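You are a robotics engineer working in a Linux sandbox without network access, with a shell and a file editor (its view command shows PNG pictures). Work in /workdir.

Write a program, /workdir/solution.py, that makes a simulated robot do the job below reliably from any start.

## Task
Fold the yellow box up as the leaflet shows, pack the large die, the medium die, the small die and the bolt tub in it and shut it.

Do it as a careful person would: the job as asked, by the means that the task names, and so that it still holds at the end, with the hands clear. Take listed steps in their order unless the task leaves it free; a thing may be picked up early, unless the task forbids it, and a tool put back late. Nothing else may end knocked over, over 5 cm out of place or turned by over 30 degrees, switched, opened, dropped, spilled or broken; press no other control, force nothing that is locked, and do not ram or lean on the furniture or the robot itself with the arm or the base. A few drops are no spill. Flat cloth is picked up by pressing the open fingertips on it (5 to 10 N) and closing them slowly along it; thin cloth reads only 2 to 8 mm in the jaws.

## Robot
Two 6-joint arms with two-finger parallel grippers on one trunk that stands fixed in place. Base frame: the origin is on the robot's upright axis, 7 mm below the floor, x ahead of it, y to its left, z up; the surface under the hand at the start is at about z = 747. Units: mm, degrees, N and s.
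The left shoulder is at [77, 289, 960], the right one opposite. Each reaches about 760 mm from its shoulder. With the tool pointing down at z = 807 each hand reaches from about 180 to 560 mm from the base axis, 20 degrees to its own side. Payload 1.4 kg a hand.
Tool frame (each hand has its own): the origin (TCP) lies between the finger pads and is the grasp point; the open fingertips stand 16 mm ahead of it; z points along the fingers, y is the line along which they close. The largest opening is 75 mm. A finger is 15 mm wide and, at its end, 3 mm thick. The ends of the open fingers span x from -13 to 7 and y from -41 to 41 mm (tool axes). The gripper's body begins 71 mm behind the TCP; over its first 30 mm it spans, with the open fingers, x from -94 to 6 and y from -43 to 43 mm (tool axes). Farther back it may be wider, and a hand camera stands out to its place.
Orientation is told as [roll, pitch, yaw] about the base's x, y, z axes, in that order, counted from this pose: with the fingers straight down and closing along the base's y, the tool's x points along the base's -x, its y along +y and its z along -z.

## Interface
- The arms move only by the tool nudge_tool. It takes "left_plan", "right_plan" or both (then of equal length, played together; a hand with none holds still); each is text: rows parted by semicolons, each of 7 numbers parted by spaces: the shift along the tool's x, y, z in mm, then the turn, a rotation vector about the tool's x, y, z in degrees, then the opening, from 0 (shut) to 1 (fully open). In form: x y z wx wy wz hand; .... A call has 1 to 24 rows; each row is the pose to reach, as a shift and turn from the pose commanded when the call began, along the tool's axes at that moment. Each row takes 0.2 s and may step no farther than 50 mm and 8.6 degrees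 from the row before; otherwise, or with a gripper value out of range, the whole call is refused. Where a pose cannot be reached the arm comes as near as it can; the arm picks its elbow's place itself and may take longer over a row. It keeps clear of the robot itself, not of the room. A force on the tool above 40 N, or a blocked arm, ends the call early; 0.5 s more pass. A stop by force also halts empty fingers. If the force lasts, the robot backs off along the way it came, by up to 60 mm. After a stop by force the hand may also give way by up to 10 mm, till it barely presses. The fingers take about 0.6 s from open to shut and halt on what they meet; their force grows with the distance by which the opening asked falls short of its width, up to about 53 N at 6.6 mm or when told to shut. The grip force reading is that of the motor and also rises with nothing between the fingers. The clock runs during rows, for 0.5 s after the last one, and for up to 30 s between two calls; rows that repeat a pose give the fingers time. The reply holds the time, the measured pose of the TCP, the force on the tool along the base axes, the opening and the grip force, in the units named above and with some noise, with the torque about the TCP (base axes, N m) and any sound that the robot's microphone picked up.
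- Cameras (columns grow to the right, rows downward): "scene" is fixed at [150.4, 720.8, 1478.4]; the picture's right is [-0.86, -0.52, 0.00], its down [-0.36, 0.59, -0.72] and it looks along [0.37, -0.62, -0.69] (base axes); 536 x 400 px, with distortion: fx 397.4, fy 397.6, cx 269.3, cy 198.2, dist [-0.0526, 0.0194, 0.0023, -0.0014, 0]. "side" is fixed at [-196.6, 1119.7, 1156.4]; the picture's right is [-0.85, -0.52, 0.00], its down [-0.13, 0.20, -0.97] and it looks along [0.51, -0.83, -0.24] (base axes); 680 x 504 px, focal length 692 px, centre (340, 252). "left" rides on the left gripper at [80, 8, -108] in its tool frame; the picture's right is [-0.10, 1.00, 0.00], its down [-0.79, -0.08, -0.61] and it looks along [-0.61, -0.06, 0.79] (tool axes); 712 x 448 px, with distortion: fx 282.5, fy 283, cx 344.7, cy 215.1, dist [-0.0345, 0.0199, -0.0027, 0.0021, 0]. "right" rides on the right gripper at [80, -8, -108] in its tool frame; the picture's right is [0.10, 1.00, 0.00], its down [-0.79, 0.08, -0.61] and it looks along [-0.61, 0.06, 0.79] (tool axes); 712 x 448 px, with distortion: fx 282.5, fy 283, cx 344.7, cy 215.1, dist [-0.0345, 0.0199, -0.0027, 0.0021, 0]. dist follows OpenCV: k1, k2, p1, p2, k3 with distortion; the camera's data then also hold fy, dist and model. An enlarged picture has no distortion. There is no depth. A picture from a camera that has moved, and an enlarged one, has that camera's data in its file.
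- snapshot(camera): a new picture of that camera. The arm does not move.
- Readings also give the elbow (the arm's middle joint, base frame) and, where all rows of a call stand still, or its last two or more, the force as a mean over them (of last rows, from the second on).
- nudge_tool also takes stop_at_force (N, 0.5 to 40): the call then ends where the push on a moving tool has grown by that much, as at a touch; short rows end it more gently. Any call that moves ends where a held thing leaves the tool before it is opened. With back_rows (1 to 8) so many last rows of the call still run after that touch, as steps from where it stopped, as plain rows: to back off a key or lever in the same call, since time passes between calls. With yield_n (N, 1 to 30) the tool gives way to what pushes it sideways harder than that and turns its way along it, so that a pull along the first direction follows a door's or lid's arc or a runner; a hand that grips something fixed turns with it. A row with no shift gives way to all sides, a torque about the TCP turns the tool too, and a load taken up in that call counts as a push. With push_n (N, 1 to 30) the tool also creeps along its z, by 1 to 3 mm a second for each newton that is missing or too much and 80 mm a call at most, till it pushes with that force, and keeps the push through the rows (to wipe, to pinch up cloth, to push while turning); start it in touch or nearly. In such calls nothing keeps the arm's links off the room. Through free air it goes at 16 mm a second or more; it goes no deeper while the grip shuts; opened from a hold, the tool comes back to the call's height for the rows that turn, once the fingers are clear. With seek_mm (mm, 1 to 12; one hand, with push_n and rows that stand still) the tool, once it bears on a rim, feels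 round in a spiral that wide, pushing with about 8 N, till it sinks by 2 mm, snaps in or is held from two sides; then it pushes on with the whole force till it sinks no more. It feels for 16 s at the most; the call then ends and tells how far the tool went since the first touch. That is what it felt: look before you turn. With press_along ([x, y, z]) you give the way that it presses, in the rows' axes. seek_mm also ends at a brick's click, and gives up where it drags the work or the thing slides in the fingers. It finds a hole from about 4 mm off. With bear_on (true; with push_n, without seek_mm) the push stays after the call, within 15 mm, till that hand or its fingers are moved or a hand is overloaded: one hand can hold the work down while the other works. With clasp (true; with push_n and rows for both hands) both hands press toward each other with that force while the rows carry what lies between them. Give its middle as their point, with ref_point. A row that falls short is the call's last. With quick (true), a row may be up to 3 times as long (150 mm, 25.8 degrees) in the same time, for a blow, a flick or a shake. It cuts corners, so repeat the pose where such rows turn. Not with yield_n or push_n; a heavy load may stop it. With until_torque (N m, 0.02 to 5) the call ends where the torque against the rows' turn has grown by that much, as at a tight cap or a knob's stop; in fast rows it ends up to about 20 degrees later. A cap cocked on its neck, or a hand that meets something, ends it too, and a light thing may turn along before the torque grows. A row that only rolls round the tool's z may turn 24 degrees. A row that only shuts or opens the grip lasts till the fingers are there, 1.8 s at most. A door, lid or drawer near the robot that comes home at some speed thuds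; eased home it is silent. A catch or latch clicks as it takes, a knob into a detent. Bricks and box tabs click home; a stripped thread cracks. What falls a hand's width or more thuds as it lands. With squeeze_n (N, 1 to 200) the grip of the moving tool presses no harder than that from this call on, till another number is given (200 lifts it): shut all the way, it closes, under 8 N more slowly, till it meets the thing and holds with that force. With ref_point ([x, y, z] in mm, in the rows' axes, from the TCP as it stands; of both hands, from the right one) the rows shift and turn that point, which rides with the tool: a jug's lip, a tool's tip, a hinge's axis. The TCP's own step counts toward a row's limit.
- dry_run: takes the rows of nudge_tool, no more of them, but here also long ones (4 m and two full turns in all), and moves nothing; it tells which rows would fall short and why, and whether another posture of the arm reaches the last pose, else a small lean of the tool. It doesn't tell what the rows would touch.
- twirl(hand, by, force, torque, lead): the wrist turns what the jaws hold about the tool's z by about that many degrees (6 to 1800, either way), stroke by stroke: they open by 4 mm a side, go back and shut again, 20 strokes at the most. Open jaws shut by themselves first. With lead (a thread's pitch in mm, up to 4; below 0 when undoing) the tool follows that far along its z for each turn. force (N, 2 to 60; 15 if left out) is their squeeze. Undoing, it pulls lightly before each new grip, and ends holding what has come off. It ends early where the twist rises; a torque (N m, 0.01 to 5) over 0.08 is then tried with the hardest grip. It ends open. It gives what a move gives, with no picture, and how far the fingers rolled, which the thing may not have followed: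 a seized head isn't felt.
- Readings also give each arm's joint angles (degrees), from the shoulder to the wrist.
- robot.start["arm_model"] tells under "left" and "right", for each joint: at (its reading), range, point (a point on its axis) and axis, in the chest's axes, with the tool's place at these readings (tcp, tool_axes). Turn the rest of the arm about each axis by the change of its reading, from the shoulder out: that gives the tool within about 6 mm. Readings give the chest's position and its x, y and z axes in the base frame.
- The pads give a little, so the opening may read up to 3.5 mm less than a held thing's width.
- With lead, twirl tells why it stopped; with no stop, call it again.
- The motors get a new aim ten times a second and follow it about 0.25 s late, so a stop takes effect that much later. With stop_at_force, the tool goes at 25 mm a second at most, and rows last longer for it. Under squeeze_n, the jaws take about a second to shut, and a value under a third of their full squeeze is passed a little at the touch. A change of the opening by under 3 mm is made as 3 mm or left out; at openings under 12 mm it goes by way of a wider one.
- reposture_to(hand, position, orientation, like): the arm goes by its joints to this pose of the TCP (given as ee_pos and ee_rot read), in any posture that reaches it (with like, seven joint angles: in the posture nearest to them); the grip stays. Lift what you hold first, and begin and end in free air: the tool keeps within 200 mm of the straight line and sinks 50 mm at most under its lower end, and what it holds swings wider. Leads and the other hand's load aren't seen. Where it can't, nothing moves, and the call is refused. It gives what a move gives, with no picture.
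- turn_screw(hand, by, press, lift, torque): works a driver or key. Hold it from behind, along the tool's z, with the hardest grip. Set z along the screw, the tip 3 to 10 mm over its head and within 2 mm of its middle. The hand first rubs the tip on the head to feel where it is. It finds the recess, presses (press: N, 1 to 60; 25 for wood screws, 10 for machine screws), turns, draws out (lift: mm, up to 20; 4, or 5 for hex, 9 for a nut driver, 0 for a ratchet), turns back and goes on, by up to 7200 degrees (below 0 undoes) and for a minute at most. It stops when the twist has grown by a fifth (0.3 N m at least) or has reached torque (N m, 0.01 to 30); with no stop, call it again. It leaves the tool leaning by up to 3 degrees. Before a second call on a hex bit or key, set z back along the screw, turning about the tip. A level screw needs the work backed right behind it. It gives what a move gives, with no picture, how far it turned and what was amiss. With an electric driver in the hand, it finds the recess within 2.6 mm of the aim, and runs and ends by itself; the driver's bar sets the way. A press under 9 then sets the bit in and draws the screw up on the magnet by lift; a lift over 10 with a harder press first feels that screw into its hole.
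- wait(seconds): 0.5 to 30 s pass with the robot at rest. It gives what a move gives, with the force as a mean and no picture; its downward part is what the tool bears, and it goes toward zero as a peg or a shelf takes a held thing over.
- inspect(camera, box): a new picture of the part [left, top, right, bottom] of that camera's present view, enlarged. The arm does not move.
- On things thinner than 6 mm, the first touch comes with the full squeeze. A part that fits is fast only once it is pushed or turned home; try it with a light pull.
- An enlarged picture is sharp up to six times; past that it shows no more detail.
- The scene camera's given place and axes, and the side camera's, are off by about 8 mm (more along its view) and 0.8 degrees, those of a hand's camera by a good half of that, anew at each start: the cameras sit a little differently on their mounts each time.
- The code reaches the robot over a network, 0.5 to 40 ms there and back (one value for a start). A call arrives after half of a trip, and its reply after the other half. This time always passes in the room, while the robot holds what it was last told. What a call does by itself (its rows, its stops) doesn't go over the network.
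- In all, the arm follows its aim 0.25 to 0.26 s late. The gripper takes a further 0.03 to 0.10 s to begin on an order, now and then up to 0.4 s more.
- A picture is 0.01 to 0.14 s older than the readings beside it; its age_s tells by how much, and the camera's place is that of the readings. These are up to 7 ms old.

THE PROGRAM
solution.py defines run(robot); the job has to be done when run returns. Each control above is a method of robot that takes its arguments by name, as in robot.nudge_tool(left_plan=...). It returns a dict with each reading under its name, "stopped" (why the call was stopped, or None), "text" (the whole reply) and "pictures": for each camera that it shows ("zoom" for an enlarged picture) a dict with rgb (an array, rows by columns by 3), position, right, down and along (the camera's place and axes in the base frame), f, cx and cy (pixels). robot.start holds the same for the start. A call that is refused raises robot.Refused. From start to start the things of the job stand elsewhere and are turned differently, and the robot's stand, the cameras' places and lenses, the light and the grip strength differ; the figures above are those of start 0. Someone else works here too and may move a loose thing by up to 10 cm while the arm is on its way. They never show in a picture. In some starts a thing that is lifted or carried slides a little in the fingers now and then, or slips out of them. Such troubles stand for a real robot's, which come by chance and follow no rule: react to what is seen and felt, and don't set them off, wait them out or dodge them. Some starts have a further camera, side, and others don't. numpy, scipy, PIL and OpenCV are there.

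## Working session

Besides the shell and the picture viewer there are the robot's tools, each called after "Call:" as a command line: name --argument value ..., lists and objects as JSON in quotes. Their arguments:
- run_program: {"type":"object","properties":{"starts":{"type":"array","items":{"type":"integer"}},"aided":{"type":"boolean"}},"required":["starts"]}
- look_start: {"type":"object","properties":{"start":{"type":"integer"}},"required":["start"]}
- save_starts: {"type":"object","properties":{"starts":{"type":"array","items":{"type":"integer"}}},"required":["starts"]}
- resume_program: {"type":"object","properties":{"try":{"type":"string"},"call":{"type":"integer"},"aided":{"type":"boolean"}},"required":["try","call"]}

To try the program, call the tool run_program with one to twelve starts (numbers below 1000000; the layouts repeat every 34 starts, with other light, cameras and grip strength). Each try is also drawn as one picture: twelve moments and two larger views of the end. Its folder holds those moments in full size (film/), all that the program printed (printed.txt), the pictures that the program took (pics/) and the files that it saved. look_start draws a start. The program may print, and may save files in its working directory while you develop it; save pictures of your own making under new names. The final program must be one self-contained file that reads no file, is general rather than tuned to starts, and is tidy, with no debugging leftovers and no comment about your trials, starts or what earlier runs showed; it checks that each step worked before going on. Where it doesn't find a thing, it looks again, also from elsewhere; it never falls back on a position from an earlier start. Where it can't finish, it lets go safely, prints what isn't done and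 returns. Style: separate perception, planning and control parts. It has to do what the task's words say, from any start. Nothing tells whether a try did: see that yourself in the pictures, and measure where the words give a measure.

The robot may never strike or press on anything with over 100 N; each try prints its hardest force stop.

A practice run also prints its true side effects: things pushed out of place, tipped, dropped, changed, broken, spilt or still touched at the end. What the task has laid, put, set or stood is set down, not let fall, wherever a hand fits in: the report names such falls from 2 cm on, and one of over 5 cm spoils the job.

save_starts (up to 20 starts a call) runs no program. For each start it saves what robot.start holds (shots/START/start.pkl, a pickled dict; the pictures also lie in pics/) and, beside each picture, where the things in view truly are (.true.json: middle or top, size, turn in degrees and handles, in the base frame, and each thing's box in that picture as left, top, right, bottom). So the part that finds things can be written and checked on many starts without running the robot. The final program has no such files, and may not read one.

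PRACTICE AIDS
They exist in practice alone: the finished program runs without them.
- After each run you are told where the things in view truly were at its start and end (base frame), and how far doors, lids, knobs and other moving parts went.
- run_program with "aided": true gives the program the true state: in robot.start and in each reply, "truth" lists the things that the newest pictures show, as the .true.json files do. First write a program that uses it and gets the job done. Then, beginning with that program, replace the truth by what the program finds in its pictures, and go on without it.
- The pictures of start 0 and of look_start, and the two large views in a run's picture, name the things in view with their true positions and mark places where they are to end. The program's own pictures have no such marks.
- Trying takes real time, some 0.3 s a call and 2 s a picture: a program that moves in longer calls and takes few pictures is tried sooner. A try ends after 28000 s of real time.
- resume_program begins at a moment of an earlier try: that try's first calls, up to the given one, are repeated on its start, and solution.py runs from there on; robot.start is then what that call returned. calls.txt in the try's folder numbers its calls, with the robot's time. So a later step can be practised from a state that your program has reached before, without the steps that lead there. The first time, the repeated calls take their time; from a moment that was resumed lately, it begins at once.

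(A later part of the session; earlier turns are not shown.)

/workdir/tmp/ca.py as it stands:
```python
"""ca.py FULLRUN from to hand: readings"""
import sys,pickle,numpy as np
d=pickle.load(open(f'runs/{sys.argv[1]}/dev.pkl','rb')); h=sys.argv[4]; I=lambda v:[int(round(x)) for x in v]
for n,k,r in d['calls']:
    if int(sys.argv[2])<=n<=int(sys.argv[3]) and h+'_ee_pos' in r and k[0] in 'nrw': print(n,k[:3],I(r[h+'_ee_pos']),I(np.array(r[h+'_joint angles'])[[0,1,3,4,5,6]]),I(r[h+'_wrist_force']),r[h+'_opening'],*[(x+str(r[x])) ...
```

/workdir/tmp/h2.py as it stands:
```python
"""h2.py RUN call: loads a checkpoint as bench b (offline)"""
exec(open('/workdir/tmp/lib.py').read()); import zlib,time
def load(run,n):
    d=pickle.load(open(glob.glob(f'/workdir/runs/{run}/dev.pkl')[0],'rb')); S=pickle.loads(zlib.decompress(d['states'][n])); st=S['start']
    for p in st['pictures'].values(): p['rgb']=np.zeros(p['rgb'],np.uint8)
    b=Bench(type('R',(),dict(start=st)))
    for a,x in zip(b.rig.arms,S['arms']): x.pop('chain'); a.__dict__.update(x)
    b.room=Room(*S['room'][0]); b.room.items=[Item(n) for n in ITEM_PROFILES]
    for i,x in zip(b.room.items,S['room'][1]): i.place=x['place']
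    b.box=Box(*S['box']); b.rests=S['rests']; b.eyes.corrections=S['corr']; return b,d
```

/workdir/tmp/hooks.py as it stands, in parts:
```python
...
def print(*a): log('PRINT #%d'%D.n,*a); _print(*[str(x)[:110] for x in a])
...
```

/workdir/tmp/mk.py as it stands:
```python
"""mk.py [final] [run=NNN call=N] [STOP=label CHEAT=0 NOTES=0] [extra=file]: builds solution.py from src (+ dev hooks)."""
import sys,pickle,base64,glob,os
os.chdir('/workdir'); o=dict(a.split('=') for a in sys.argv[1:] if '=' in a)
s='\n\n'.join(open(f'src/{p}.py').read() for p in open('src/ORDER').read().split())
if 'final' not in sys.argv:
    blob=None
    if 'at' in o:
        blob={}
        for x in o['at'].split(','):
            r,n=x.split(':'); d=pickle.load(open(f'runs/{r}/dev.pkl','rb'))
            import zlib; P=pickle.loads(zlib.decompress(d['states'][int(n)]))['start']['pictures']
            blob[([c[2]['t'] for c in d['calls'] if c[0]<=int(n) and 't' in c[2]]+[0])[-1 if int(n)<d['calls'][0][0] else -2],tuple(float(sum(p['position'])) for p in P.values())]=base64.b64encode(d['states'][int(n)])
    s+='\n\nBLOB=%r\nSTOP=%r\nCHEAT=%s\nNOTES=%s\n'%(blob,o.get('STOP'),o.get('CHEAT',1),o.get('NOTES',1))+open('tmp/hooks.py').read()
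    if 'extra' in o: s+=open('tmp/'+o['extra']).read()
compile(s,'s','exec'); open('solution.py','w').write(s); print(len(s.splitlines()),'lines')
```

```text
truly, parts that move: yellow box left back ear turns from 90 (shut) to 0 (open) degrees: 0 at the start, -23.5 to 165.3 on the way, 91.6 at the end; yellow box left side turns from 90 (shut) to 0 (open) degrees: -0 at the start, -0 to 145.5 on the way, 82.4 at the end; yellow box back wall turns from 90 (shut) to 0 (open) degrees: -0 at the start, -0.9 to 1.4 on the way, 0 at the end; yellow box left lid wing turns from 90 (shut) to 0 (open) degrees: 0 at the start, 0 to 0.2 on the way, 0.2 at the end; yellow box lid turns from 90 (shut) to 0 (open) degrees: 0 at the start, -0.1 to 0.1 on the way, -0 at the end; yellow box left front ear turns from 90 (shut) to 0 (open) degrees: -0 at the start, -23.5 to 162.9 on the way, 85.4 at the end; yellow box front wall turns from 90 (shut) to 0 (open) degrees: -0 at the start, -6.5 to 91.8 on the way, 52.8 at the end; yellow box right back ear turns from 90 (shut) to 0 (open) degrees: 0 at the start, -21.4 to 164.8 on the way, 91.5 at the end
Trying again: stopped in row 10 (right hand): the force on the tool passed its limit at 40 N (the readings are from after th
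Not done: the roll does not fold

start 73: the program ran to its end; ended at 1649 s after 822 calls; force stops 0; side effects: none; picture: runs/132_start73/film.png
truly, at the start (base frame, mm): yellow box middle [435.0, 94.0, 736.0], turned -28.0 degrees; large die middle [593.0, -89.0, 751.0], turned 166.0 degrees; yellow box inside top [436.0, 96.0, 737.0], turned -28.0 degrees; medium die middle [335.0, -105.0, 749.0], turned -46.0 degrees; small die middle [478.0, -168.0, 748.0], turned -178.0 degrees; bolt tub middle [626.0, -168.0, 750.0], turned 85.0 degrees; yellow box left side middle [337.0, 146.0, 736.0], turned to 0.0 degrees (shut 90.0, open 0.0); yellow box left front ear middle [292.0, 59.0, 736.0], turned to -0.0 degrees (shut 90.0, open 0.0); yellow box left back ear middle [382.0, 230.0, 736.0], turned to 0.0 degrees (shut 90.0, open 0.0); yellow box front wall middle [391.0, 9.0, 736.0], turned to -0.0 degrees (shut 90.0, open 0.0); yellow box wall top middle [378.0, -15.0, 736.0], turned to -0.0 degrees (shut 90.0, open 0.0); yellow box back wall middle [480.0, 179.0, 736.0], turned to -0.0 degrees (shut 90.0, open 0.0); yellow box inner wall middle [366.0, -39.0, 736.0], turned to 0.0 degrees (shut 90.0, open 0.0); yellow box left lid wing middle [435.0, 308.0, 736.0], turned to 0.0 degrees (shut 90.0, open 0.0); yellow box right side middle [533.0, 43.0, 736.0], turned to 0.0 degrees (shut 90.0, open 0.0); yellow box lid middle [522.0, 259.0, 736.0], turned to -0.0 degrees (shut 90.0, open 0.0)
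truly, at the end (base frame, mm): yellow box middle [434.0, -11.0, 736.0], turned 19.0 degrees; large die middle [457.0, 25.0, 754.0], turned -135.0 degrees; yellow box inside top [433.0, -10.0, 737.0], turned 19.0 degrees; medium die middle [392.0, 6.0, 752.0], turned 33.0 degrees; small die middle [404.0, -47.0, 751.0], turned -108.0 degrees; bolt tub middle [473.0, -24.0, 753.0], turned 164.0 degrees; caddy middle [516.0, 643.0, 747.0], turned -93.0 degrees; yellow box left front ear middle [402.0, -95.0, 760.0], turned to 89.6 degrees (shut 90.0, open 0.0); yellow box left side middle [352.0, -40.0, 760.0], turned to 89.7 degrees (shut 90.0, open 0.0); yellow box wall top middle [456.0, -76.0, 784.0], turned to 90.0 degrees (shut 90.0, open 0.0); yellow box left lid wing middle [356.0, -33.0, 762.0], turned to 94.2 degrees (shut 90.0, open 0.0); yellow box front wall middle [458.0, -79.0, 760.0], turned to 89.4 degrees (shut 90.0, open 0.0); yellow box inner wall middle [455.0, -73.0, 760.0], turned to 89.2 degrees (shut 90.0, open 0.0); yellow box lid flap middle [454.0, -68.0, 757.0], turned to 84.5 degrees (shut 90.0, open 0.0)
truly, parts that move: yellow box left side turns from 90 (shut) to 0 (open) degrees: 0 at the start, 0 to 143 on the way, 89.7 at the end; yellow box left front ear turns from 90 (shut) to 0 (open) degrees: -0 at the start, -18.6 to 164.2 on the way, 89.6 at the end; yellow box left back ear turns from 90 (shut) to 0 (open) degrees: 0 at the start, -18.8 to 163.8 on the way, 89.5 at the end; yellow box front wall turns from 90 (shut) to 0 (open) degrees: -0 at the start, -5.7 to 93.6 on the way, 89.4 at the end; yellow box wall top turns from 90 (shut) to 0 (open) degrees: -0 at the start, -0.3 to 96.9 on the way, 90 at the end; yellow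 box back wall turns from 90 (shut) to 0 (open) degrees: -0 at the start, -1.8 to 90.6 on the way, 87.6 at the end; yellow box inner wall turns from 90 (shut) to 0 (open) degrees: 0 at the start, -2.1 to 108.5 on the way, 89.2 at the end; yellow box left lid wing turns from 90 (shut) to 0 (open) degrees: 0 at the start, 0 to 160.8 on the way, 94.2 at the end
The box is folded, packed and shut.

start 75: the program ran to its end; ended at 1703 s after 840 calls; force stops 0; side effects: none; picture: runs/132_start75/film.png
truly, at the start (base frame, mm): yellow box middle [483.0, 167.0, 750.0], turned 19.0 degrees; large die middle [570.0, -85.0, 765.0], turned 109.0 degrees; yellow box inside top [483.0, 169.0, 751.0], turned 19.0 degrees; medium die middle [538.0, -234.0, 763.0], turned 4.0 degrees; small die middle [447.0, -81.0, 762.0], turned 117.0 degrees; bolt tub middle [356.0, -157.0, 764.0], turned 23.0 degrees; yellow box left side middle [379.0, 132.0, 750.0], turned to 0.0 degrees (shut 90.0, open 0.0); yellow box left front ear middle [410.0, 40.0, 750.0], turned to -0.0 degrees (shut 90.0, open 0.0); yellow box left back ear middle [348.0, 222.0, 750.0], turned to 0.0 degrees (shut 90.0, open 0.0); yellow box front wall middle [514.0, 76.0, 750.0], turned to -0.0 degrees (shut 90.0, open 0.0); yellow box wall top middle [523.0, 51.0, 750.0], turned to -0.0 degrees (shut 90.0, open 0.0); yellow box back wall middle [453.0, 258.0, 750.0], turned to -0.0 degrees (shut 90.0, open 0.0); yellow box inner wall middle [531.0, 25.0, 750.0], turned to 0.0 degrees (shut 90.0, open 0.0); yellow box left lid wing middle [328.0, 315.0, 750.0], turned to 0.0 degrees (shut 90.0, open 0.0); yellow box lid middle [424.0, 344.0, 750.0], turned to -0.0 degrees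 (shut 90.0, open 0.0); yellow box right side middle [588.0, 203.0, 750.0], turned to 0.0 degrees (shut 90.0, open 0.0)
truly, at the end (base frame, mm): yellow box middle [375.0, 14.0, 750.0], turned 19.0 degrees; large die middle [401.0, 50.0, 768.0], turned -171.0 degrees; yellow box inside top [374.0, 15.0, 751.0], turned 19.0 degrees; medium die middle [331.0, 29.0, 766.0], turned -86.0 degrees; small die middle [414.0, 1.0, 765.0], turned -63.0 degrees; bolt tub middle [346.0, -23.0, 767.0], turned 122.0 degrees; yellow box back wall middle [352.0, 83.0, 774.0], turned to 87.5 degrees (shut 90.0, open 0.0); yellow box left back ear middle [297.0, 60.0, 774.0], turned to 89.4 degrees (shut 90.0, open 0.0); yellow box right back ear middle [410.0, 98.0, 774.0], turned to 89.4 degrees (shut 90.0, open 0.0); yellow box left front ear middle [342.0, -69.0, 774.0], turned to 89.6 degrees (shut 90.0, open 0.0); yellow box wall top middle [397.0, -51.0, 798.0], turned to 83.3 degrees (shut 90.0, open 0.0); yellow box front wall middle [398.0, -54.0, 774.0], turned to 89.4 degrees (shut 90.0, open 0.0); yellow box inner wall middle [395.0, -48.0, 775.0], turned to 95.8 degrees (shut 90.0, open 0.0); yellow box lid middle [373.0, 20.0, 796.0], turned to 94.5 degrees (shut 90.0, open 0.0); yellow box left side middle [293.0, -14.0, 774.0], turned to 89.7 degrees (shut 90.0, open 0.0); yellow box lid flap middle [394.0, -43.0, 774.0], turned to 85.2 degrees (shut 90.0, open 0.0)
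truly, parts that move: yellow box left side turns from 90 (shut) to 0 (open) degrees: 0 at the start, 0 to 145.1 on the way, 89.7 at the end; yellow box left front ear turns from 90 (shut) to 0 (open) degrees: -0 at the start, -23.3 to 163.2 on the way, 89.6 at the end; yellow box left back ear turns from 90 (shut) to 0 (open) degrees: 0 at the start, -23.3 to 164.2 on the way, 89.4 at the end; yellow box front wall turns from 90 (shut) to 0 (open) degrees: -0 at the start, -1.4 to 91.3 on the way, 89.4 at the end; yellow box wall top turns from 90 (shut) to 0 (open) degrees: -0 at the start, -0.2 to 87.7 on the way, 83.3 at the end; yellow box back wall turns from 90 (shut) to 0 (open) degrees: -0 at the start, -4.3 to 90.6 on the way, 87.5 at the end; yellow box inner wall turns from 90 (shut) to 0 (open) degrees: 0 at the start, -1.4 to 130.4 on the way, 95.8 at the end; yellow box left lid wing turns from 90 (shut) to 0 (open) degrees: 0 at the start, 0 to 164.1 on the way, 95.2 at the end
The box is folded, packed and shut.

start 76: the program ran to its end; ended at 1369 s after 735 calls; force stops 0; side effects: none; picture: runs/132_start76/film.png
truly, at the start (base frame, mm): yellow box middle [466.0, 101.0, 732.0], turned 26.0 degrees; large die middle [678.0, -170.0, 747.0], turned -24.0 degrees; yellow box inside top [465.0, 103.0, 733.0], turned 26.0 degrees; medium die middle [441.0, -220.0, 745.0], turned 43.0 degrees; small die middle [528.0, -248.0, 744.0], turned 37.0 degrees; bolt tub middle [569.0, -174.0, 746.0], turned -102.0 degrees; yellow box left back ear middle [324.0, 138.0, 732.0], turned to 0.0 degrees (shut 90.0, open 0.0); yellow box left side middle [366.0, 52.0, 732.0], turned to 0.0 degrees (shut 90.0, open 0.0); yellow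 box left lid wing middle [292.0, 227.0, 732.0], turned to 0.0 degrees (shut 90.0, open 0.0); yellow box left front ear middle [409.0, -35.0, 732.0], turned to -0.0 degrees (shut 90.0, open 0.0); yellow box back wall middle [423.0, 187.0, 732.0], turned to -0.0 degrees (shut 90.0, open 0.0); yellow box lid middle [383.0, 268.0, 732.0], turned to -0.0 degrees (shut 90.0, open 0.0); yellow box front wall middle [508.0, 15.0, 732.0], turned to -0.0 degrees (shut 90.0, open 0.0); yellow box wall top middle [520.0, -9.0, 732.0], turned to -0.0 degrees (shut 90.0, open 0.0); yellow box lid flap middle [345.0, 345.0, 732.0], turned to 0.0 degrees (shut 90.0, open 0.0); yellow box inner wall middle [532.0, -34.0, 732.0], turned to -0.0 degrees (shut 90.0, open 0.0)
truly, at the end (base frame, mm): yellow box middle [404.0, -48.0, 732.0], turned 19.0 degrees; large die middle [428.0, -14.0, 750.0], turned 46.0 degrees; yellow box inside top [404.0, -46.0, 733.0], turned 19.0 degrees; medium die middle [358.0, -32.0, 748.0], turned -27.0 degrees; small die middle [447.0, -58.0, 747.0], turned 77.0 degrees; bolt tub middle [379.0, -86.0, 749.0], turned 8.0 degrees; caddy middle [528.0, 608.0, 743.0], turned -90.0 degrees; yellow box left front ear middle [373.0, -131.0, 756.0], turned to 89.6 degrees (shut 90.0, open 0.0); yellow box wall top middle [427.0, -112.0, 780.0], turned to 89.8 degrees (shut 90.0, open 0.0); yellow box front wall middle [428.0, -116.0, 756.0], turned to 89.4 degrees (shut 90.0, open 0.0); yellow box inner wall middle [426.0, -109.0, 756.0], turned to 89.4 degrees (shut 90.0, open 0.0); yellow box lid flap middle [424.0, -105.0, 754.0], turned to 85.1 degrees (shut 90.0, open 0.0); yellow box left side middle [322.0, -77.0, 756.0], turned to 89.7 degrees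 (shut 90.0, open 0.0); yellow box left lid wing middle [327.0, -70.0, 759.0], turned to 96.3 degrees (shut 90.0, open 0.0); yellow box right front ear middle [481.0, -93.0, 756.0], turned to 89.6 degrees (shut 90.0, open 0.0); yellow box lid middle [402.0, -41.0, 777.0], turned to 94.6 degrees (shut 90.0, open 0.0)
truly, parts that move: yellow box left back ear turns from 90 (shut) to 0 (open) degrees: 0 at the start, -18.3 to 165.5 on the way, 90.7 at the end; yellow box left side turns from 90 (shut) to 0 (open) degrees: 0 at the start, 0 to 144.4 on the way, 89.7 at the end; yellow box left lid wing turns from 90 (shut) to 0 (open) degrees: 0 at the start, 0 to 163.7 on the way, 96.3 at the end; yellow box left front ear turns from 90 (shut) to 0 (open) degrees: -0 at the start, -18.2 to 163.5 on the way, 89.6 at the end; yellow box back wall turns from 90 (shut) to 0 (open) degrees: -0 at the start, -2.5 to 90.7 on the way, 87.9 at the end; yellow box lid turns from 90 (shut) to 0 (open) degrees: -0 at the start, -0.1 to 94.6 on the way, 94.6 at the end; yellow box front wall turns from 90 (shut) to 0 (open) degrees: -0 at the start, -7.1 to 90.5 on the way, 89.4 at the end; yellow box wall top turns from 90 (shut) to 0 (open) degrees: -0 at the start, -0.2 to 96.9 on the way, 89.8 at the end
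The box is folded, packed and shut.

start 77: the program ran to its end; ended at 2052 s after 955 calls; force stops 1, the hardest at 48 N; side effects: none; picture: runs/132_start77/film.png
truly, at the start (base frame, mm): yellow box middle [479.0, 133.0, 732.0], turned -6.0 degrees; large die middle [534.0, -87.0, 747.0], turned 179.0 degrees; yellow box inside top [479.0, 134.0, 733.0], turned -6.0 degrees; medium die middle [631.0, -113.0, 745.0], turned -131.0 degrees; small die middle [438.0, -178.0, 744.0], turned 42.0 degrees; bolt tub middle [515.0, -175.0, 746.0], turned -110.0 degrees; yellow box left side middle [368.0, 144.0, 732.0], turned to -0.0 degrees (shut 90.0, open 0.0); yellow box left front ear middle [359.0, 47.0, 732.0], turned to -0.0 degrees (shut 90.0, open 0.0); yellow box left back ear middle [378.0, 238.0, 732.0], turned to 0.0 degrees (shut 90.0, open 0.0); yellow box inner wall middle [464.0, -17.0, 732.0], turned to 0.0 degrees (shut 90.0, open 0.0); yellow box front wall middle [469.0, 37.0, 732.0], turned to -0.0 degrees (shut 90.0, open 0.0); yellow box wall top middle [466.0, 10.0, 732.0], turned to -0.0 degrees (shut 90.0, open 0.0); yellow box back wall middle [488.0, 228.0, 732.0], turned to -0.0 degrees (shut 90.0, open 0.0); yellow box left lid wing middle [398.0, 331.0, 732.0], turned to 0.0 degrees (shut 90.0, open 0.0); yellow box right side middle [589.0, 122.0, 732.0], turned to 0.0 degrees (shut 90.0, open 0.0); yellow box right front ear middle [579.0, 25.0, 732.0], turned to -0.0 degrees (shut 90.0, open 0.0)
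truly, at the end (base frame, mm): yellow box middle [433.0, 1.0, 732.0], turned 30.0 degrees; large die middle [387.0, 5.0, 750.0], turned -129.0 degrees; yellow box inside top [432.0, 2.0, 733.0], turned 30.0 degrees; medium die middle [446.0, 41.0, 748.0], turned -120.0 degrees; small die middle [409.0, -38.0, 747.0], turned 161.0 degrees; bolt tub middle [474.0, 0.0, 749.0], turned -68.0 degrees; yellow box left front ear middle [418.0, -87.0, 756.0], turned to 89.6 degrees (shut 90.0, open 0.0); yellow box wall top middle [468.0, -59.0, 780.0], turned to 88.9 degrees (shut 90.0, open 0.0); yellow box front wall middle [469.0, -62.0, 756.0], turned to 89.4 degrees (shut 90.0, open 0.0); yellow box inner wall middle [466.0, -55.0, 756.0], turned to 90.2 degrees (shut 90.0, open 0.0); yellow box lid flap middle [463.0, -52.0, 755.0], turned to 85.0 degrees (shut 90.0, open 0.0)
truly, parts that move: yellow box left side turns from 90 (shut) to 0 (open) degrees: -0 at the start, -0 to 142.3 on the way, 90.2 at the end; yellow box left front ear turns from 90 (shut) to 0 (open) degrees: -0 at the start, -16 to 161.3 on the way, 89.6 at the end; yellow box left back ear turns from 90 (shut) to 0 (open) degrees: 0 at the start, -16 to 164.2 on the way, 89.7 at the end; yellow box inner wall turns from 90 (shut) to 0 (open) degrees: 0 at the start, -1.6 to 106.1 on the way, 90.2 at the end; yellow box front wall turns from 90 (shut) to 0 (open) degrees: -0 at the start, -4.9 to 91.6 on the way, 89.4 at the end; yellow box wall top turns from 90 (shut) to 0 (open) degrees: -0 at the start, -0.2 to 97 on the way, 88.9 at the end; yellow box back wall turns from 90 (shut) to 0 (open) degrees: -0 at the start, -1.1 to 90.6 on the way, 87.5 at the end; yellow box left lid wing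 turns from 90 (shut) to 0 (open) degrees: 0 at the start, 0 to 161.5 on the way, 91 at the end
Trying again: stopped in row 10 (right hand): the force on the tool passed its limit at 48 N (the readings are from after th
The box is folded, packed and shut.

start 78: the program ran to its end; ended at 1599 s after 827 calls; force stops 0; side effects: none; picture: runs/132_start78/film.png
truly, at the start (base frame, mm): yellow box middle [433.0, 79.0, 733.0], turned 8.0 degrees; large die middle [606.0, -165.0, 748.0], turned -45.0 degrees; yellow box inside top [433.0, 81.0, 734.0], turned 8.0 degrees; medium die middle [403.0, -212.0, 746.0], turned 47.0 degrees; small die middle [490.0, -215.0, 745.0], turned 85.0 degrees; bolt tub middle [366.0, -135.0, 747.0], turned 47.0 degrees; yellow box left side middle [324.0, 64.0, 733.0], turned to 0.0 degrees (shut 90.0, open 0.0); yellow box left back ear middle [311.0, 159.0, 733.0], turned to 0.0 degrees (shut 90.0, open 0.0); yellow box inner wall middle [454.0, -69.0, 733.0], turned to 0.0 degrees (shut 90.0, open 0.0); yellow box left front ear middle [337.0, -32.0, 733.0], turned to -0.0 degrees (shut 90.0, open 0.0); yellow box wall top middle [450.0, -43.0, 733.0], turned to -0.0 degrees (shut 90.0, open 0.0); yellow box left lid wing middle [309.0, 253.0, 733.0], turned to 0.0 degrees (shut 90.0, open 0.0); yellow box back wall middle [420.0, 174.0, 733.0], turned to -0.0 degrees (shut 90.0, open 0.0); yellow box front wall middle [446.0, -15.0, 733.0], turned to -0.0 degrees (shut 90.0, open 0.0); yellow box lid middle [408.0, 264.0, 733.0], turned to -0.0 degrees (shut 90.0, open 0.0); yellow box right front ear middle [556.0, -2.0, 733.0], turned to -0.0 degrees (shut 90.0, open 0.0)
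truly, at the end (base frame, mm): yellow box middle [377.0, -8.0, 733.0], turned 21.0 degrees; large die middle [399.0, 31.0, 751.0], turned 36.0 degrees; yellow box inside top [377.0, -6.0, 734.0], turned 21.0 degrees; medium die middle [335.0, 3.0, 749.0], turned -29.0 degrees; small die middle [420.0, -23.0, 748.0], turned -157.0 degrees; bolt tub middle [354.0, -49.0, 750.0], turned -123.0 degrees; caddy middle [451.0, 637.0, 744.0], turned -90.0 degrees; yellow box left front ear middle [349.0, -93.0, 757.0], turned to 89.6 degrees (shut 90.0, open 0.0); yellow box wall top middle [402.0, -72.0, 781.0], turned to 89.7 degrees (shut 90.0, open 0.0); yellow box right back ear middle [409.0, 77.0, 757.0], turned to 91.1 degrees (shut 90.0, open 0.0); yellow box front wall middle [403.0, -75.0, 757.0], turned to 89.4 degrees (shut 90.0, open 0.0); yellow box inner wall middle [401.0, -68.0, 757.0], turned to 89.5 degrees (shut 90.0, open 0.0); yellow box back wall middle [351.0, 60.0, 757.0], turned to 87.8 degrees (shut 90.0, open 0.0); yellow box lid flap middle [399.0, -64.0, 754.0], turned to 84.6 degrees (shut 90.0, open 0.0); yellow box left side middle [297.0, -39.0, 757.0], turned to 89.7 degrees (shut 90.0, open 0.0); yellow box left lid wing middle [299.0, -33.0, 759.0], turned to 88.5 degrees (shut 90.0, open 0.0)
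truly, parts that move: yellow box left side turns from 90 (shut) to 0 (open) degrees: 0 at the start, 0 to 143.5 on the way, 89.7 at the end; yellow box left back ear turns from 90 (shut) to 0 (open) degrees: 0 at the start, -19.1 to 164.8 on the way, 91.4 at the end; yellow box inner wall turns from 90 (shut) to 0 (open) degrees: 0 at the start, -2.1 to 108.6 on the way, 89.5 at the end; yellow box left front ear turns from 90 (shut) to 0 (open) degrees: -0 at the start, -19.1 to 163.5 on the way, 89.6 at the end; yellow box wall top turns from 90 (shut) to 0 (open) degrees: -0 at the start, -0.2 to 96.5 on the way, 89.7 at the end; yellow box left lid wing turns from 90 (shut) to 0 (open) degrees: 0 at the start, 0 to 159.3 on the way, 88.5 at the end; yellow box back wall turns from 90 (shut) to 0 (open) degrees: -0 at the start, -1.3 to 90.8 on the way, 87.8 at the end; yellow box front wall turns from 90 (shut) to 0 (open) degrees: -0 at the start, -6.2 to 91.9 on the way, 89.4 at the end
The box is folded, packed and shut.

start 79: the program ran to its end; ended at 103 s after 75 calls; force stops 0; side effects: none; picture: runs/132_start79/film.png
truly, at the start (base frame, mm): yellow box middle [326.0, 104.0, 744.0], turned 50.0 degrees; large die middle [511.0, -81.0, 759.0], turned 87.0 degrees; yellow box inside top [325.0, 105.0, 746.0], turned 50.0 degrees; medium die middle [616.0, -60.0, 758.0], turned -134.0 degrees; small die middle [412.0, -118.0, 757.0], turned 33.0 degrees; bolt tub middle [475.0, -171.0, 758.0], turned -154.0 degrees; yellow box back wall middle [252.0, 165.0, 744.0], turned to -0.0 degrees (shut 90.0, open 0.0); yellow box front wall middle [400.0, 43.0, 744.0], turned to -0.0 degrees (shut 90.0, open 0.0); yellow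 box left side middle [256.0, 19.0, 744.0], turned to 0.0 degrees (shut 90.0, open 0.0); yellow box left front ear middle [331.0, -43.0, 744.0], turned to -0.0 degrees (shut 90.0, open 0.0); yellow box right side middle [396.0, 189.0, 744.0], turned to 0.0 degrees (shut 90.0, open 0.0); yellow box wall top middle [421.0, 26.0, 744.0], turned to -0.0 degrees (shut 90.0, open 0.0); yellow box left back ear middle [182.0, 80.0, 744.0], turned to 0.0 degrees (shut 90.0, open 0.0); yellow box right back ear middle [323.0, 250.0, 744.0], turned to 0.0 degrees (shut 90.0, open 0.0); yellow box right front ear middle [472.0, 127.0, 744.0], turned to -0.0 degrees (shut 90.0, open 0.0); yellow box inner wall middle [442.0, 9.0, 744.0], turned to 0.0 degrees (shut 90.0, open 0.0)
truly, at the end (base frame, mm): yellow box middle [326.0, 104.0, 744.0], turned 50.0 degrees; large die middle [511.0, -81.0, 759.0], turned 87.0 degrees; yellow box inside top [325.0, 105.0, 746.0], turned 50.0 degrees; medium die middle [616.0, -60.0, 758.0], turned -134.0 degrees; small die middle [412.0, -118.0, 757.0], turned 33.0 degrees; bolt tub middle [475.0, -171.0, 758.0], turned -154.0 degrees; yellow box right lid wing middle [244.0, 302.0, 744.0], turned to 0.0 degrees (shut 90.0, open 0.0); yellow box lid flap middle [116.0, 277.0, 744.0], turned to 0.0 degrees (shut 90.0, open 0.0); yellow box right back ear middle [323.0, 250.0, 744.0], turned to 0.0 degrees (shut 90.0, open 0.0); yellow box lid middle [182.0, 223.0, 744.0], turned to -0.0 degrees (shut 90.0, open 0.0); caddy middle [5.0, 512.0, 756.0], turned -52.0 degrees; yellow box back wall middle [252.0, 165.0, 744.0], turned to -0.0 degrees (shut 90.0, open 0.0); yellow box right side middle [396.0, 189.0, 744.0], turned to 0.0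 degrees (shut 90.0, open 0.0); yellow box left lid wing middle [116.0, 147.0, 744.0], turned to 0.0 degrees (shut 90.0, open 0.0); die box leaflet middle [543.0, 253.0, 875.0], turned -43.0 degrees; caddy leaflet middle [179.0, 764.0, 875.0], turned -52.0 degrees
truly, parts that move: yellow box back wall turns from 90 (shut) to 0 (open) degrees: -0 at the start, -0 to -0 on the way, -0 at the end; yellow box front wall turns from 90 (shut) to 0 (open) degrees: -0 at the start, -0 to -0 on the way, -0 at the end; yellow box left side turns from 90 (shut) to 0 (open) degrees: 0 at the start, 0 to 0 on the way, 0 at the end; yellow box left front ear turns from 90 (shut) to 0 (open) degrees: -0 at the start, -0 to -0 on the way, -0 at the end; yellow box right side turns from 90 (shut) to 0 (open) degrees: 0 at the start, 0 to 0 on the way, 0 at the end; yellow box wall top turns from 90 (shut) to 0 (open) degrees: -0 at the start, -0 to -0 on the way, -0 at the end; yellow box left back ear turns from 90 (shut) to 0 (open) degrees: 0 at the start, 0 to 0 on the way, 0 at the end; yellow box right back ear turns from 90 (shut) to 0 (open) degrees: 0 at the start, 0 to 0 on the way, 0 at the end
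Not done: the left hand's camera does not find the flat box

start 80: the program ran to its end; ended at 1276 s after 576 calls; force stops 5, the hardest at 45 N; side effects: none; picture: runs/132_start80/film.png
truly, at the start (base frame, mm): yellow box middle [395.0, 254.0, 741.0], turned -3.0 degrees; large die middle [540.0, -135.0, 756.0], turned 143.0 degrees; yellow box inside top [395.0, 255.0, 743.0], turned -3.0 degrees; medium die middle [334.0, 40.0, 755.0], turned 6.0 degrees; small die middle [411.0, -119.0, 754.0], turned -93.0 degrees; bolt tub middle [296.0, -226.0, 755.0], turned 148.0 degrees; yellow box front wall middle [390.0, 158.0, 741.0], turned to -0.0 degrees (shut 90.0, open 0.0); yellow box wall top middle [388.0, 131.0, 741.0], turned to 0.0 degrees (shut 90.0, open 0.0); yellow box left side middle [284.0, 260.0, 741.0], turned to -0.0 degrees (shut 90.0, open 0.0); yellow box left front ear middle [279.0, 162.0, 741.0], turned to -0.0 degrees (shut 90.0, open 0.0); yellow box inner wall middle [387.0, 104.0, 741.0], turned to 0.0 degrees (shut 90.0, open 0.0); yellow box back wall middle [400.0, 349.0, 741.0], turned to -0.0 degrees (shut 90.0, open 0.0); yellow box right side middle [505.0, 248.0, 741.0], turned to 0.0 degrees (shut 90.0, open 0.0); yellow box right front ear middle [500.0, 151.0, 741.0], turned to -0.0 degrees (shut 90.0, open 0.0); yellow box left back ear middle [290.0, 355.0, 741.0], turned to 0.0 degrees (shut 90.0, open 0.0); yellow box right back ear middle [510.0, 343.0, 741.0], turned to 0.0 degrees (shut 90.0, open 0.0)
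truly, at the end (base frame, mm): yellow box middle [462.0, 89.0, 741.0], turned 31.0 degrees; large die middle [540.0, -135.0, 756.0], turned 143.0 degrees; yellow box inside top [461.0, 91.0, 743.0], turned 31.0 degrees; medium die middle [351.0, -20.0, 755.0], turned -66.0 degrees; small die middle [411.0, -119.0, 754.0], turned -93.0 degrees; bolt tub middle [296.0, -226.0, 755.0], turned 148.0 degrees; yellow box lid flap middle [323.0, 324.0, 741.0], turned to 0.1 degrees (shut 90.0, open 0.0); yellow box left lid wing middle [279.0, 201.0, 741.0], turned to 0.1 degrees (shut 90.0, open 0.0); yellow box lid middle [367.0, 250.0, 741.0], turned to -0.1 degrees (shut 90.0, open 0.0); yellow box right lid wing middle [452.0, 303.0, 741.0], turned to 0.1 degrees (shut 90.0, open 0.0); yellow box back wall middle [413.0, 172.0, 741.0], turned to 0.1 degrees (shut 90.0, open 0.0); yellow box left back ear middle [371.0, 116.0, 770.0], turned to 88.7 degrees (shut 90.0, open 0.0); caddy middle [361.0, 690.0, 753.0], turned -86.0 degrees; yellow box right back ear middle [482.0, 179.0, 768.0], turned to 91.5 degrees (shut 90.0, open 0.0); yellow box left side middle [384.0, 43.0, 765.0], turned to 78.8 degrees (shut 90.0, open 0.0)
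truly, parts that move: yellow box front wall turns from 90 (shut) to 0 (open) degrees: -0 at the start, -6.7 to 13.9 on the way, 1.6 at the end; yellow box wall top turns from 90 (shut) to 0 (open) degrees: 0 at the start, -0.3 to 78.7 on the way, 46.1 at the end; yellow box left side turns from 90 (shut) to 0 (open) degrees: -0 at the start, -0 to 148.2 on the way, 78.8 at the end; yellow box left front ear turns from 90 (shut) to 0 (open) degrees: -0 at the start, -28.1 to 163.3 on the way, 85.4 at the end; yellow box inner wall turns from 90 (shut) to 0 (open) degrees: 0 at the start, 0 to 13 on the way, 1.6 at the end; yellow box back wall turns from 90 (shut) to 0 (open) degrees: -0 at the start, -1.3 to 1.8 on the way, 0.1 at the end; yellow box right side turns from 90 (shut) to 0 (open) degrees: 0 at the start, 0 to 146 on the way, 82.6 at the end; yellow box right front ear turns from 90 (shut) to 0 (open) degrees: -0 at the start, -20.7 to 148.1 on the way, 80.5 at the end
Trying again: stopped in row 24 (left hand): the force on the tool passed its limit at 40 N (the readings are from after the
Trying again: stopped in row 18 (left hand): the force on the tool passed its limit at 40 N (the readings are from after the
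Trying again: stopped in row 18 (left hand): the force on the tool passed its limit at 40 N (the readings are from after the
Trying again: stopped in row 3 (left hand): the force on the tool passed its limit at 45 N (the readings are from after the 
Trying again: stopped in row 23 (left hand): the force on the tool passed its limit at 42 N (the readings are from after the
Not done: the front does not fold
```

```bash
cd /workdir; python tmp/mk.py final; cp solution.py tmp/final_132.py; python tmp/lg.py 132_start72 | tail -32; python tmp/lg.py 132_start80 | grep -v "find#\|PRINT"; cat runs/132_start79/dev.txt; grep -B3 -h "force on the tool" runs/132_start{68,77}/dev.txt | grep -v PRINT | cut -c1-120
```

```text
2431 lines
   find#364 1 ['m1', 's179', 'l398', 'b1']
   find#366 2 ['s3', 'm3', 'l5', 'b2']
#366 carry l to (385,80,0)
#379 roll r:
   rolling#393 tip [ 15.6 -72.2  34.3] dev [ -4.4 -10.3 -10.4] op 38.1 front=91 top=88 inner=27 nfe=99 fs=90 ffe=94 60,50 [#397 front=50(seen 60) top=50(seen 27)]
#398 roll r:  [#404 front=50(seen 60)]
   [412]  stopped in row 10 (right hand): the force on the tool passed its limit
PRINT #412 Trying again: stopped in row 10 (right hand): the force on the tool passed its limit at 40 N (the readings are from after the stop); the commanded pose is now   [#425 front=50(seen 60) top=50(seen 27)]
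  examined#425 front=49 top=48 inner=29 ns=82 nfe=85 nbe=91 fs=84 ffe=86 fbe=90 WAS front=60 top=27 inner=23
   find#428 1 ['m4', 's180', 'l397', 'b1']
   find#430 2 ['s2', 'l4', 'm2', 'b2']
#430 roll r:
   rolling#440 tip [ 16.4 -60.   38.3] dev [-3.6 -1.  10. ] op 45.3 front=80 top=6 inner=107 ns=85 fs=84 46,83
#445 roll r:
   rolling#456 tip [ 16.9 -58.   39.3] dev [-3.1  1.  11. ] op 44.6 front=83 top=3 inner=110 ns=84 fs=84 51,75
#461 roll r:
   rolling#470 tip [ 18.4 -14.6  73. ] dev [-1.6 23.6 18.4] op 73.8 front=84 top=34 inner=68 ns=82 47,84
#475 roll r:
   rolling#491 tip [ 16.  -56.6  25.4] dev [-4.   2.4 -2.9] op 37.8 front=90 top=35 inner=101 ns=84 fs=84
   pinched#496 tip [ 15.6 -71.5  14.1] dev [-4.4 -2.3 -4.4] op 8.7 front=90 top=63 inner=116 ns=88 fs=88
   pinched#501 tip [ 16.7 -72.   11.1] dev [-3.3 -2.8 -7.4] op 8.7 front=90 top=66 inner=114 fs=88
   pinched#506 tip [ 16.6 -72.3  11.1] dev [-3.4 -3.1 -7.5] op 8.7 front=90 top=67 inner=113 fs=88
   pinched#511 tip [ 15.8 -72.6  10.2] dev [-4.2 -3.5 -8.3] op 8.7 front=90 top=68 inner=112 fs=88
   pinched#516 tip [ 15.1 -73.    7.5] dev [ -4.9  -3.9 -11.1] op 8.7 front=90 top=69 inner=111 fs=88
   pinched#521 tip [ 16.1 -73.3   9.5] dev [-3.9 -4.2 -9. ] op 8.7 front=90 top=69 inner=111 fs=88
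   pinched#526 tip [ 16.3 -73.6   8.6] dev [ -3.7  -4.5 -10. ] op 8.7 front=90 top=70 inner=110 fs=88
   pinched#531 tip [ 17.5 -74.   10.3] dev [-2.5 -4.8 -8.3] op 8.7 front=90 top=69 inner=111 fs=88
   pinched#536 tip [ 17.2 -74.2  10.9] dev [-2.8 -5.  -7.7] op 8.7 front=90 top=70 inner=110 fs=88 45,100 [#541 moved 5/1 front=52(seen 45)]
#542 roll r:  [#549 front=52(seen 45)]
   rolling#556 tip [ 16.9 -53.4  47.3] dev [-3.1  5.6 19. ] op 39.1 front=92 top=23 inner=78 nfe=104 ffe=107 48,101
PRINT #561 Not done: the roll does not fold
END #567 t=1173 wall 1211
== 132_start80 
#56 far_side l: 8 11
   [87]  stopped in row 24 (left hand): the force on the tool passed its limit 
  examined#100 fs=16
#107 far_side l: 23 [#118 moved 6/1]
   [125]  stopped in row 18 (left hand): the force on the tool passed its limit 
  examined#139 fs=27
#146 near_side l: 18 28
   [178]  stopped in row 18 (left hand): the force on the tool passed its limit 
  examined#191 ns=34 fs=27
#198 near_side l: 65
#209 far_side l: 34
#219 near_side l: 76 80 83
#249 far_side l:
   [257]  stopped in row 3 (left hand): the force on the tool passed its limit a
  examined#270 ns=84 nfe=-9 nbe=-9 fs=71 WAS fs=46
#277 far_side l: 80 82
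  examined#306 ns=83 nfe=-9 nbe=-9 fs=84 ffe=-7 fbe=-6
#306 near_back_ear l: 89
#322 far_back_ear l: 82 83
  examined#346 top=3 ns=80 nfe=-9 nbe=87 fs=80 ffe=-6 fbe=83
#346 far_back_ear l: 92 91
  examined#371 ns=80 nfe=-9 nbe=88 fs=81 ffe=-6 fbe=91
#371 near_front_ear l: 91 86
  examined#394 ns=80 nfe=86 nbe=88 fs=81 ffe=-6 fbe=90
#394 far_front_ear l: 78 [#408 moved 23/8] 81
  examined#417 ns=80 nfe=85 nbe=89 fs=82 ffe=81 fbe=91
  examined#426 ns=80 nfe=85 nbe=89 fs=82 ffe=81 fbe=91
#433 carry l to (460,80,30)
#442 front r: 0,45 2,46 2,46 2,45
   [519]  stopped in row 23 (left hand): the force on the tool passed its limit 
  examined#532 top=44 ns=78 nfe=85 nbe=88 fs=82 ffe=80 fbe=90
#538 front r: 3,46 3,49
END #576 t=1276 wall 1197
mount left False [0. 0. 0.]
mount left False [0. 0. 0.]
PRINT #70 Not done: the left hand's camera does not find the flat box
END #75 t=103 wall 99
  see#482 (403,97,-10) front=50 roll=46 agree 0.95/240
#483 t=1100/1069 roll r (0, -1, 0) pin [ 0. 42.] tilt 20
  see#488 (403,97,-10)  agree 0.98/276
   [492]  stopped in row 9 (right hand): the force on the tool passed its limit 
--
#613 t=1393/1387 near_wing l (200, -1, 0) 
  see#624 (405,90,-11) nw=36 agree 0.88/373 TRUE nbe=90 SEEN nbe=85
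#624 t=1414/1414 near_wing l (200, -1, 0) 
   [633]  stopped in row 13 (left hand): the force on the tool passed its limit 
--
  see#433 (418,142,0) front=40 roll=21 agree 0.88/465
#434 t=929/902 roll r (-20, -1, 10) pin [ 0. 42.] tilt 20
  see#439 (418,142,-0)  agree 0.86/369
   [446]  stopped in row 10 (right hand): the force on the tool passed its limit
```

```bash
cd /workdir && cat tmp/fc.py; grep -v "find#" runs/132_start80/dev.txt | head -12 | cut -c1-140; python tmp/fc.py 132_start80:56 132_start80:80 132_start80:118 132_start68:624; python tmp/ca.py 132_start68 488 494 right;  python tmp/ca.py 132_start77 440 447 right; python tmp/ca.py 132_start72 405 413 right; python tmp/ca.py 132_start80 517 520 left
```

```text
"""fc.py RUN:call ...: readings during one bend"""
exec(open('/workdir/tmp/h2.py').read())
for x in sys.argv[1:]:
    run,n=x.split(':'); n=int(n); b,d=load(run,n); L=open(f'/workdir/runs/{run}/dev.txt').read()
    m=re.search(r'#%d t=\S+ (\w+) (\w) (\(.*?\)).*?see#(\d+) \S+ (\S+)'%n,L,re.S); arm=b.rig.arms[m[2]=='r']; h=Hinge(m[1],*eval(m[3]),b.box); print(x,m[1],m[2],m[3],m[5]); o=[]
    for k,f,r in d['calls']:
        if n<k<int(m[4]) and f=='nudge_tool':
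            arm.read(r); (pi,l),po=h.place_of(arm,-1),h.place_of(arm,1)[0]; F=h.frame[:3,:3].T@arm.force
            sh=0.5+(h.frame[:3,1]@arm.torque*1000+TIP[2]*F[0])/max(F[2],8)/arm.opening
            if F[2]>9: o.append('l%.1f i%.0f o%.0f F%.0f,%.0f s%.2f'%(l,pi[0],po[0],F[0],F[2],sh)+(' q%.0f'%arm.squeeze if arm.squeeze>2 else ''))
    print('  '+' | '.join(o))
mount left True [-2.8  0.2  5.5]
mount right True [-1.6  1.6 -0.4]
survey #56 t=84 wall 83 14 rms [0.8 1.  1.4 0.2 0.2 0.2] ['scene'] [410.1 242.1 737.6] -5
#56 t=84/88 far_side l (0, -1, 0) 
  see#70 (409,242,-5) fs=8 agree 0.98/597
#70 t=122/121 far_side l (0, -1, 0) 
  see#82 (408,242,-5) fs=11 agree 0.98/585
#82 t=147/147 far_side l (0, -1, 0) 
   [87]  stopped in row 24 (left hand): the force on the tool passed its limit 
PRINT #87 Trying again: stopped in row 24 (left hand): the force on the tool passed its limit at 40 N (the readings are from after the stop)
  see#100 (404,243,-6)  agree 0.95/1022
  examined#100 fs=16
132_start80:56 far_side l (0, -1, 0) fs=8
  l-4.1 i-15 o59 F-1,25 s-0.08 | l-3.8 i-15 o59 F-1,25 s-0.09 | l-2.9 i-15 o59 F-2,24 s-0.11 | l-2.8 i-15 o59 F-1,24 s-0.13 | l-2.5 i-16 o58 F6,24 s1.01 | l-2.5 i-12 o42 F5,25 s0.98 q5 | l10.6 i-10 o43 F1,26 s1.01 q12 | l35.0 i-12 o26 F-3,22 s0.61
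489 nud [389, -48, 866] [29, 29, 97, 39, 77, 39] [-4, -3, 0] 45.9 
490 nud [391, -36, 831] [30, 33, 98, 32, 78, 40] [1, 0, 2] 45.9 
491 nud [402, 37, 828] [38, 45, 78, 42, 82, 48] [-5, -5, 2] 45.9 
492 nud [398, 35, 770] [38, 52, 78, 37, 83, 48] [1, -1, 5] 43.3 stopped in row 9 (right hand): the force on the tool passed 
493 nud [400, 42, 772] [39, 52, 78, 36, 82, 49] [-2, -1, 3] 59.2 
494 nud [392, 42, 880] [39, 45, 66, 58, 82, 49] [0, 0, -3] 59.2 
440 nud [401, -34, 820] [28, 33, 105, 20, 73, 36] [6, 3, -2] 37.9 
441 nud [399, -19, 786] [30, 38, 105, 13, 74, 38] [-2, -2, 2] 37.9 
442 nud [400, -18, 787] [30, 38, 105, 13, 74, 38] [-4, -3, 2] 37.9 
443 nud [400, -18, 787] [30, 38, 105, 13, 74, 38] [-4, -2, 2] 37.9 
444 nud [401, -17, 787] [30, 38, 105, 13, 74, 38] [-4, -2, 1] 37.9 
445 nud [398, 68, 818] [42, 47, 78, 36, 85, 47] [-5, -8, 2] 37.8 
446 nud [399, 77, 794] [43, 52, 75, 36, 85, 48] [0, -1, 5] 37.9 stopped in row 10 (right hand): the force on the tool passed
447 nud [398, 77, 793] [43, 52, 75, 36, 85, 48] [-1, -2, 4] 53.8 
405 nud [394, -69, 868] [26, 36, 84, 54, 76, 30] [-5, -3, 1] 45.0 
406 nud [397, -56, 832] [27, 41, 85, 48, 76, 32] [1, 0, 2] 45.0 
407 nud [397, -54, 833] [28, 40, 85, 48, 76, 32] [6, 2, 0] 45.0 
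408 nud [397, -54, 833] [28, 41, 85, 48, 76, 32] [3, 1, 0] 45.0 
409 nud [397, -54, 833] [28, 41, 85, 48, 76, 32] [4, 2, -1] 45.0 
410 nud [396, -55, 833] [28, 40, 86, 48, 76, 32] [6, 2, -2] 45.0 
411 nud [396, 4, 819] [35, 49, 73, 52, 79, 39] [-7, -6, 0] 45.0 
412 nud [396, -6, 807] [34, 51, 72, 54, 81, 39] [2, 0, 6] 45.6 stopped in row 10 (right hand): the force on the tool passed
413 nud [395, -7, 807] [34, 51, 72, 54, 82, 39] [0, 0, 4] 61.7 
517 nud [420, 155, 743] [14, 35, 122, 10, 86, 105] [-7, 4, 31] 0.0 
518 nud [420, 155, 743] [14, 35, 122, 10, 86, 105] [-8, 4, 30] 0.0 
519 nud [428, 153, 747] [14, 35, 122, 8, 86, 106] [-2, 0, 1] 0.0 stopped in row 23 (left hand): the force on the tool passed 
520 nud [427, 152, 748] [14, 35, 122, 8, 86, 106] [0, 1, 0] 0.0 Traceback (most recent call last):
  File "/workdir/tmp/fc.py", line 4, in <module>
    run,n=x.split(':'); n=int(n); b,d=load(run,n); L=open(f'/workdir/runs/{run}/dev.txt').read()
                                      ~~~~^^^^^^^
  File "<string>", line 4, in load
KeyError: 80
```

```bash
cd /workdir && python tmp/ca.py 132_start80 83 88 left; python tmp/ca.py 132_start80 121 126 left;  python tmp/ca.py 132_start80 174 179 left;  python tmp/ca.py 132_start80 254 258 left; python tmp/ca.py 132_start68 627 634 left; cat > tmp/a.py <<'E'
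import pickle,glob,numpy as np
for run in sorted(glob.glob('runs/13[02]_*')):
    d=pickle.load(open(run+'/dev.pkl','rb'))
    F={h:np.array([np.linalg.norm(r[h+'_wrist_force']) for n,k,r in d['calls'] if k[0]=='n']) for h in('left','right')}
    print(run[5:],*[(h[0],np.percentile(f[f>15],[50,90,100]).round().tolist()) for h,f in F.items() if (f>15).any()])
E
python tmp/a.py
```

```text
83 nud [495, 250, 789] [1, 53, 73, 61, 91, 87] [0, 0, 1] 72.6 
84 nud [496, 250, 764] [1, 55, 74, 57, 91, 87] [2, -1, 2] 72.6 
85 nud [495, 250, 755] [1, 56, 75, 56, 91, 87] [-1, 2, 27] 72.9 
86 nud [489, 251, 755] [1, 55, 76, 56, 91, 87] [4, 1, 24] 63.0 
87 nud [486, 252, 756] [0, 37, 115, 8, 89, 86] [-2, 0, 0] 52.5 stopped in row 24 (left hand): the force on the tool passed 
88 nud [492, 252, 760] [0, 37, 114, 8, 89, 86] [3, 0, -1] 68.6 
121 nud [484, 252, 776] [13, 51, 80, 54, 92, -83] [-6, 2, 1] 74.9 
122 nud [484, 252, 776] [13, 51, 80, 55, 92, -83] [-3, 1, -1] 74.9 
123 nud [482, 251, 758] [13, 52, 81, 52, 91, -83] [-1, 0, 28] 74.9 
124 nud [477, 252, 756] [13, 52, 82, 52, 91, -83] [4, 0, 24] 68.0 
125 nud [473, 253, 757] [15, 35, 122, 0, 96, -81] [-1, 1, 1] 47.9 stopped in row 18 (left hand): the force on the tool passed 
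126 nud [480, 252, 762] [15, 35, 121, -1, 97, -81] [4, 0, -2] 64.0 
174 nud [272, 269, 780] [-2, 15, 140, 32, 91, 82] [1, 0, -2] 73.3 
175 nud [274, 268, 781] [-2, 15, 140, 32, 91, 82] [0, 0, -3] 73.3 
176 nud [261, 268, 758] [-2, 20, 142, 28, 92, 82] [-2, 3, 26] 72.9 
177 nud [271, 268, 757] [-2, 21, 140, 27, 91, 82] [-5, 3, 32] 59.1 
178 nud [288, 268, 786] [0, 51, 97, 79, 94, 86] [1, 0, 2] 36.3 stopped in row 18 (left hand): the force on the tool passed 
179 nud [286, 268, 789] [0, 51, 96, 80, 94, 86] [-4, 1, 4] 52.1 
254 nud [463, 215, 756] [6, 49, 88, 48, 91, 91] [0, 2, 28] 74.9 
255 nud [454, 216, 755] [6, 48, 89, 49, 91, 90] [2, 2, 26] 55.8 
256 nud [426, 219, 740] [6, 32, 140, -21, 91, 90] [-10, 4, 34] 24.8 
257 nud [438, 218, 742] [6, 34, 140, -28, 91, 91] [2, 0, 0] 10.9 stopped in row 3 (left hand): the force on the tool passed i
258 nud [442, 217, 746] [6, 33, 140, -28, 91, 91] [2, 0, 3] 27.1 
627 nud [376, 298, 790] [9, 22, 125, 31, 91, -96] [1, 0, -1] 74.7 
628 nud [375, 298, 790] [9, 22, 125, 32, 91, -96] [1, -1, -2] 74.7 
629 nud [365, 298, 760] [9, 27, 127, 27, 90, -95] [0, -2, 24] 74.7 
630 nud [375, 297, 760] [9, 28, 125, 27, 90, -96] [-2, -2, 24] 55.1 
631 nud [407, 290, 760] [10, 62, 71, 81, 92, -94] [-2, 0, 24] 18.9 
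632 nud [408, 290, 758] [10, 64, 69, 82, 92, -94] [-1, -1, 23] 11.1 
633 nud [377, 294, 766] [9, 35, 113, 43, 91, -95] [-1, -1, 5] 17.4 stopped in row 13 (left hand): the force on the tool passed 
634 nud [370, 295, 768] [10, 35, 112, 45, 91, -94] [-4, 0, 6] 32.9 
130_start37 ('l', [26.0, 30.0, 35.0]) ('r', [25.0, 27.0, 28.0])
130_start40 ('l', [23.0, 27.0, 29.0]) ('r', [25.0, 27.0, 28.0])
130_start48 ('l', [27.0, 31.0, 32.0]) ('r', [27.0, 34.0, 35.0])
130_start52 ('l', [25.0, 32.0, 36.0]) ('r', [27.0, 28.0, 29.0])
130_start61 ('l', [26.0, 29.0, 32.0]) ('r', [25.0, 30.0, 31.0])
130_start64 ('l', [26.0, 28.0, 29.0])
132_start68 ('l', [25.0, 28.0, 32.0]) ('r', [26.0, 28.0, 30.0])
132_start70 ('l', [25.0, 26.0, 28.0]) ('r', [25.0, 27.0, 29.0])
132_start72 ('l', [28.0, 30.0, 31.0]) ('r', [27.0, 32.0, 33.0])
132_start73 ('l', [27.0, 29.0, 34.0]) ('r', [27.0, 28.0, 34.0])
132_start75 ('l', [26.0, 29.0, 31.0]) ('r', [27.0, 30.0, 31.0])
132_start76 ('l', [26.0, 28.0, 29.0]) ('r', [26.0, 27.0, 28.0])
132_start77 ('l', [25.0, 28.0, 34.0]) ('r', [25.0, 28.0, 29.0])
132_start78 ('l', [26.0, 29.0, 32.0]) ('r', [25.0, 26.0, 27.0])
132_start79
132_start80 ('l', [31.0, 33.0, 36.0]) ('r', [25.0, 26.0, 28.0])
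```

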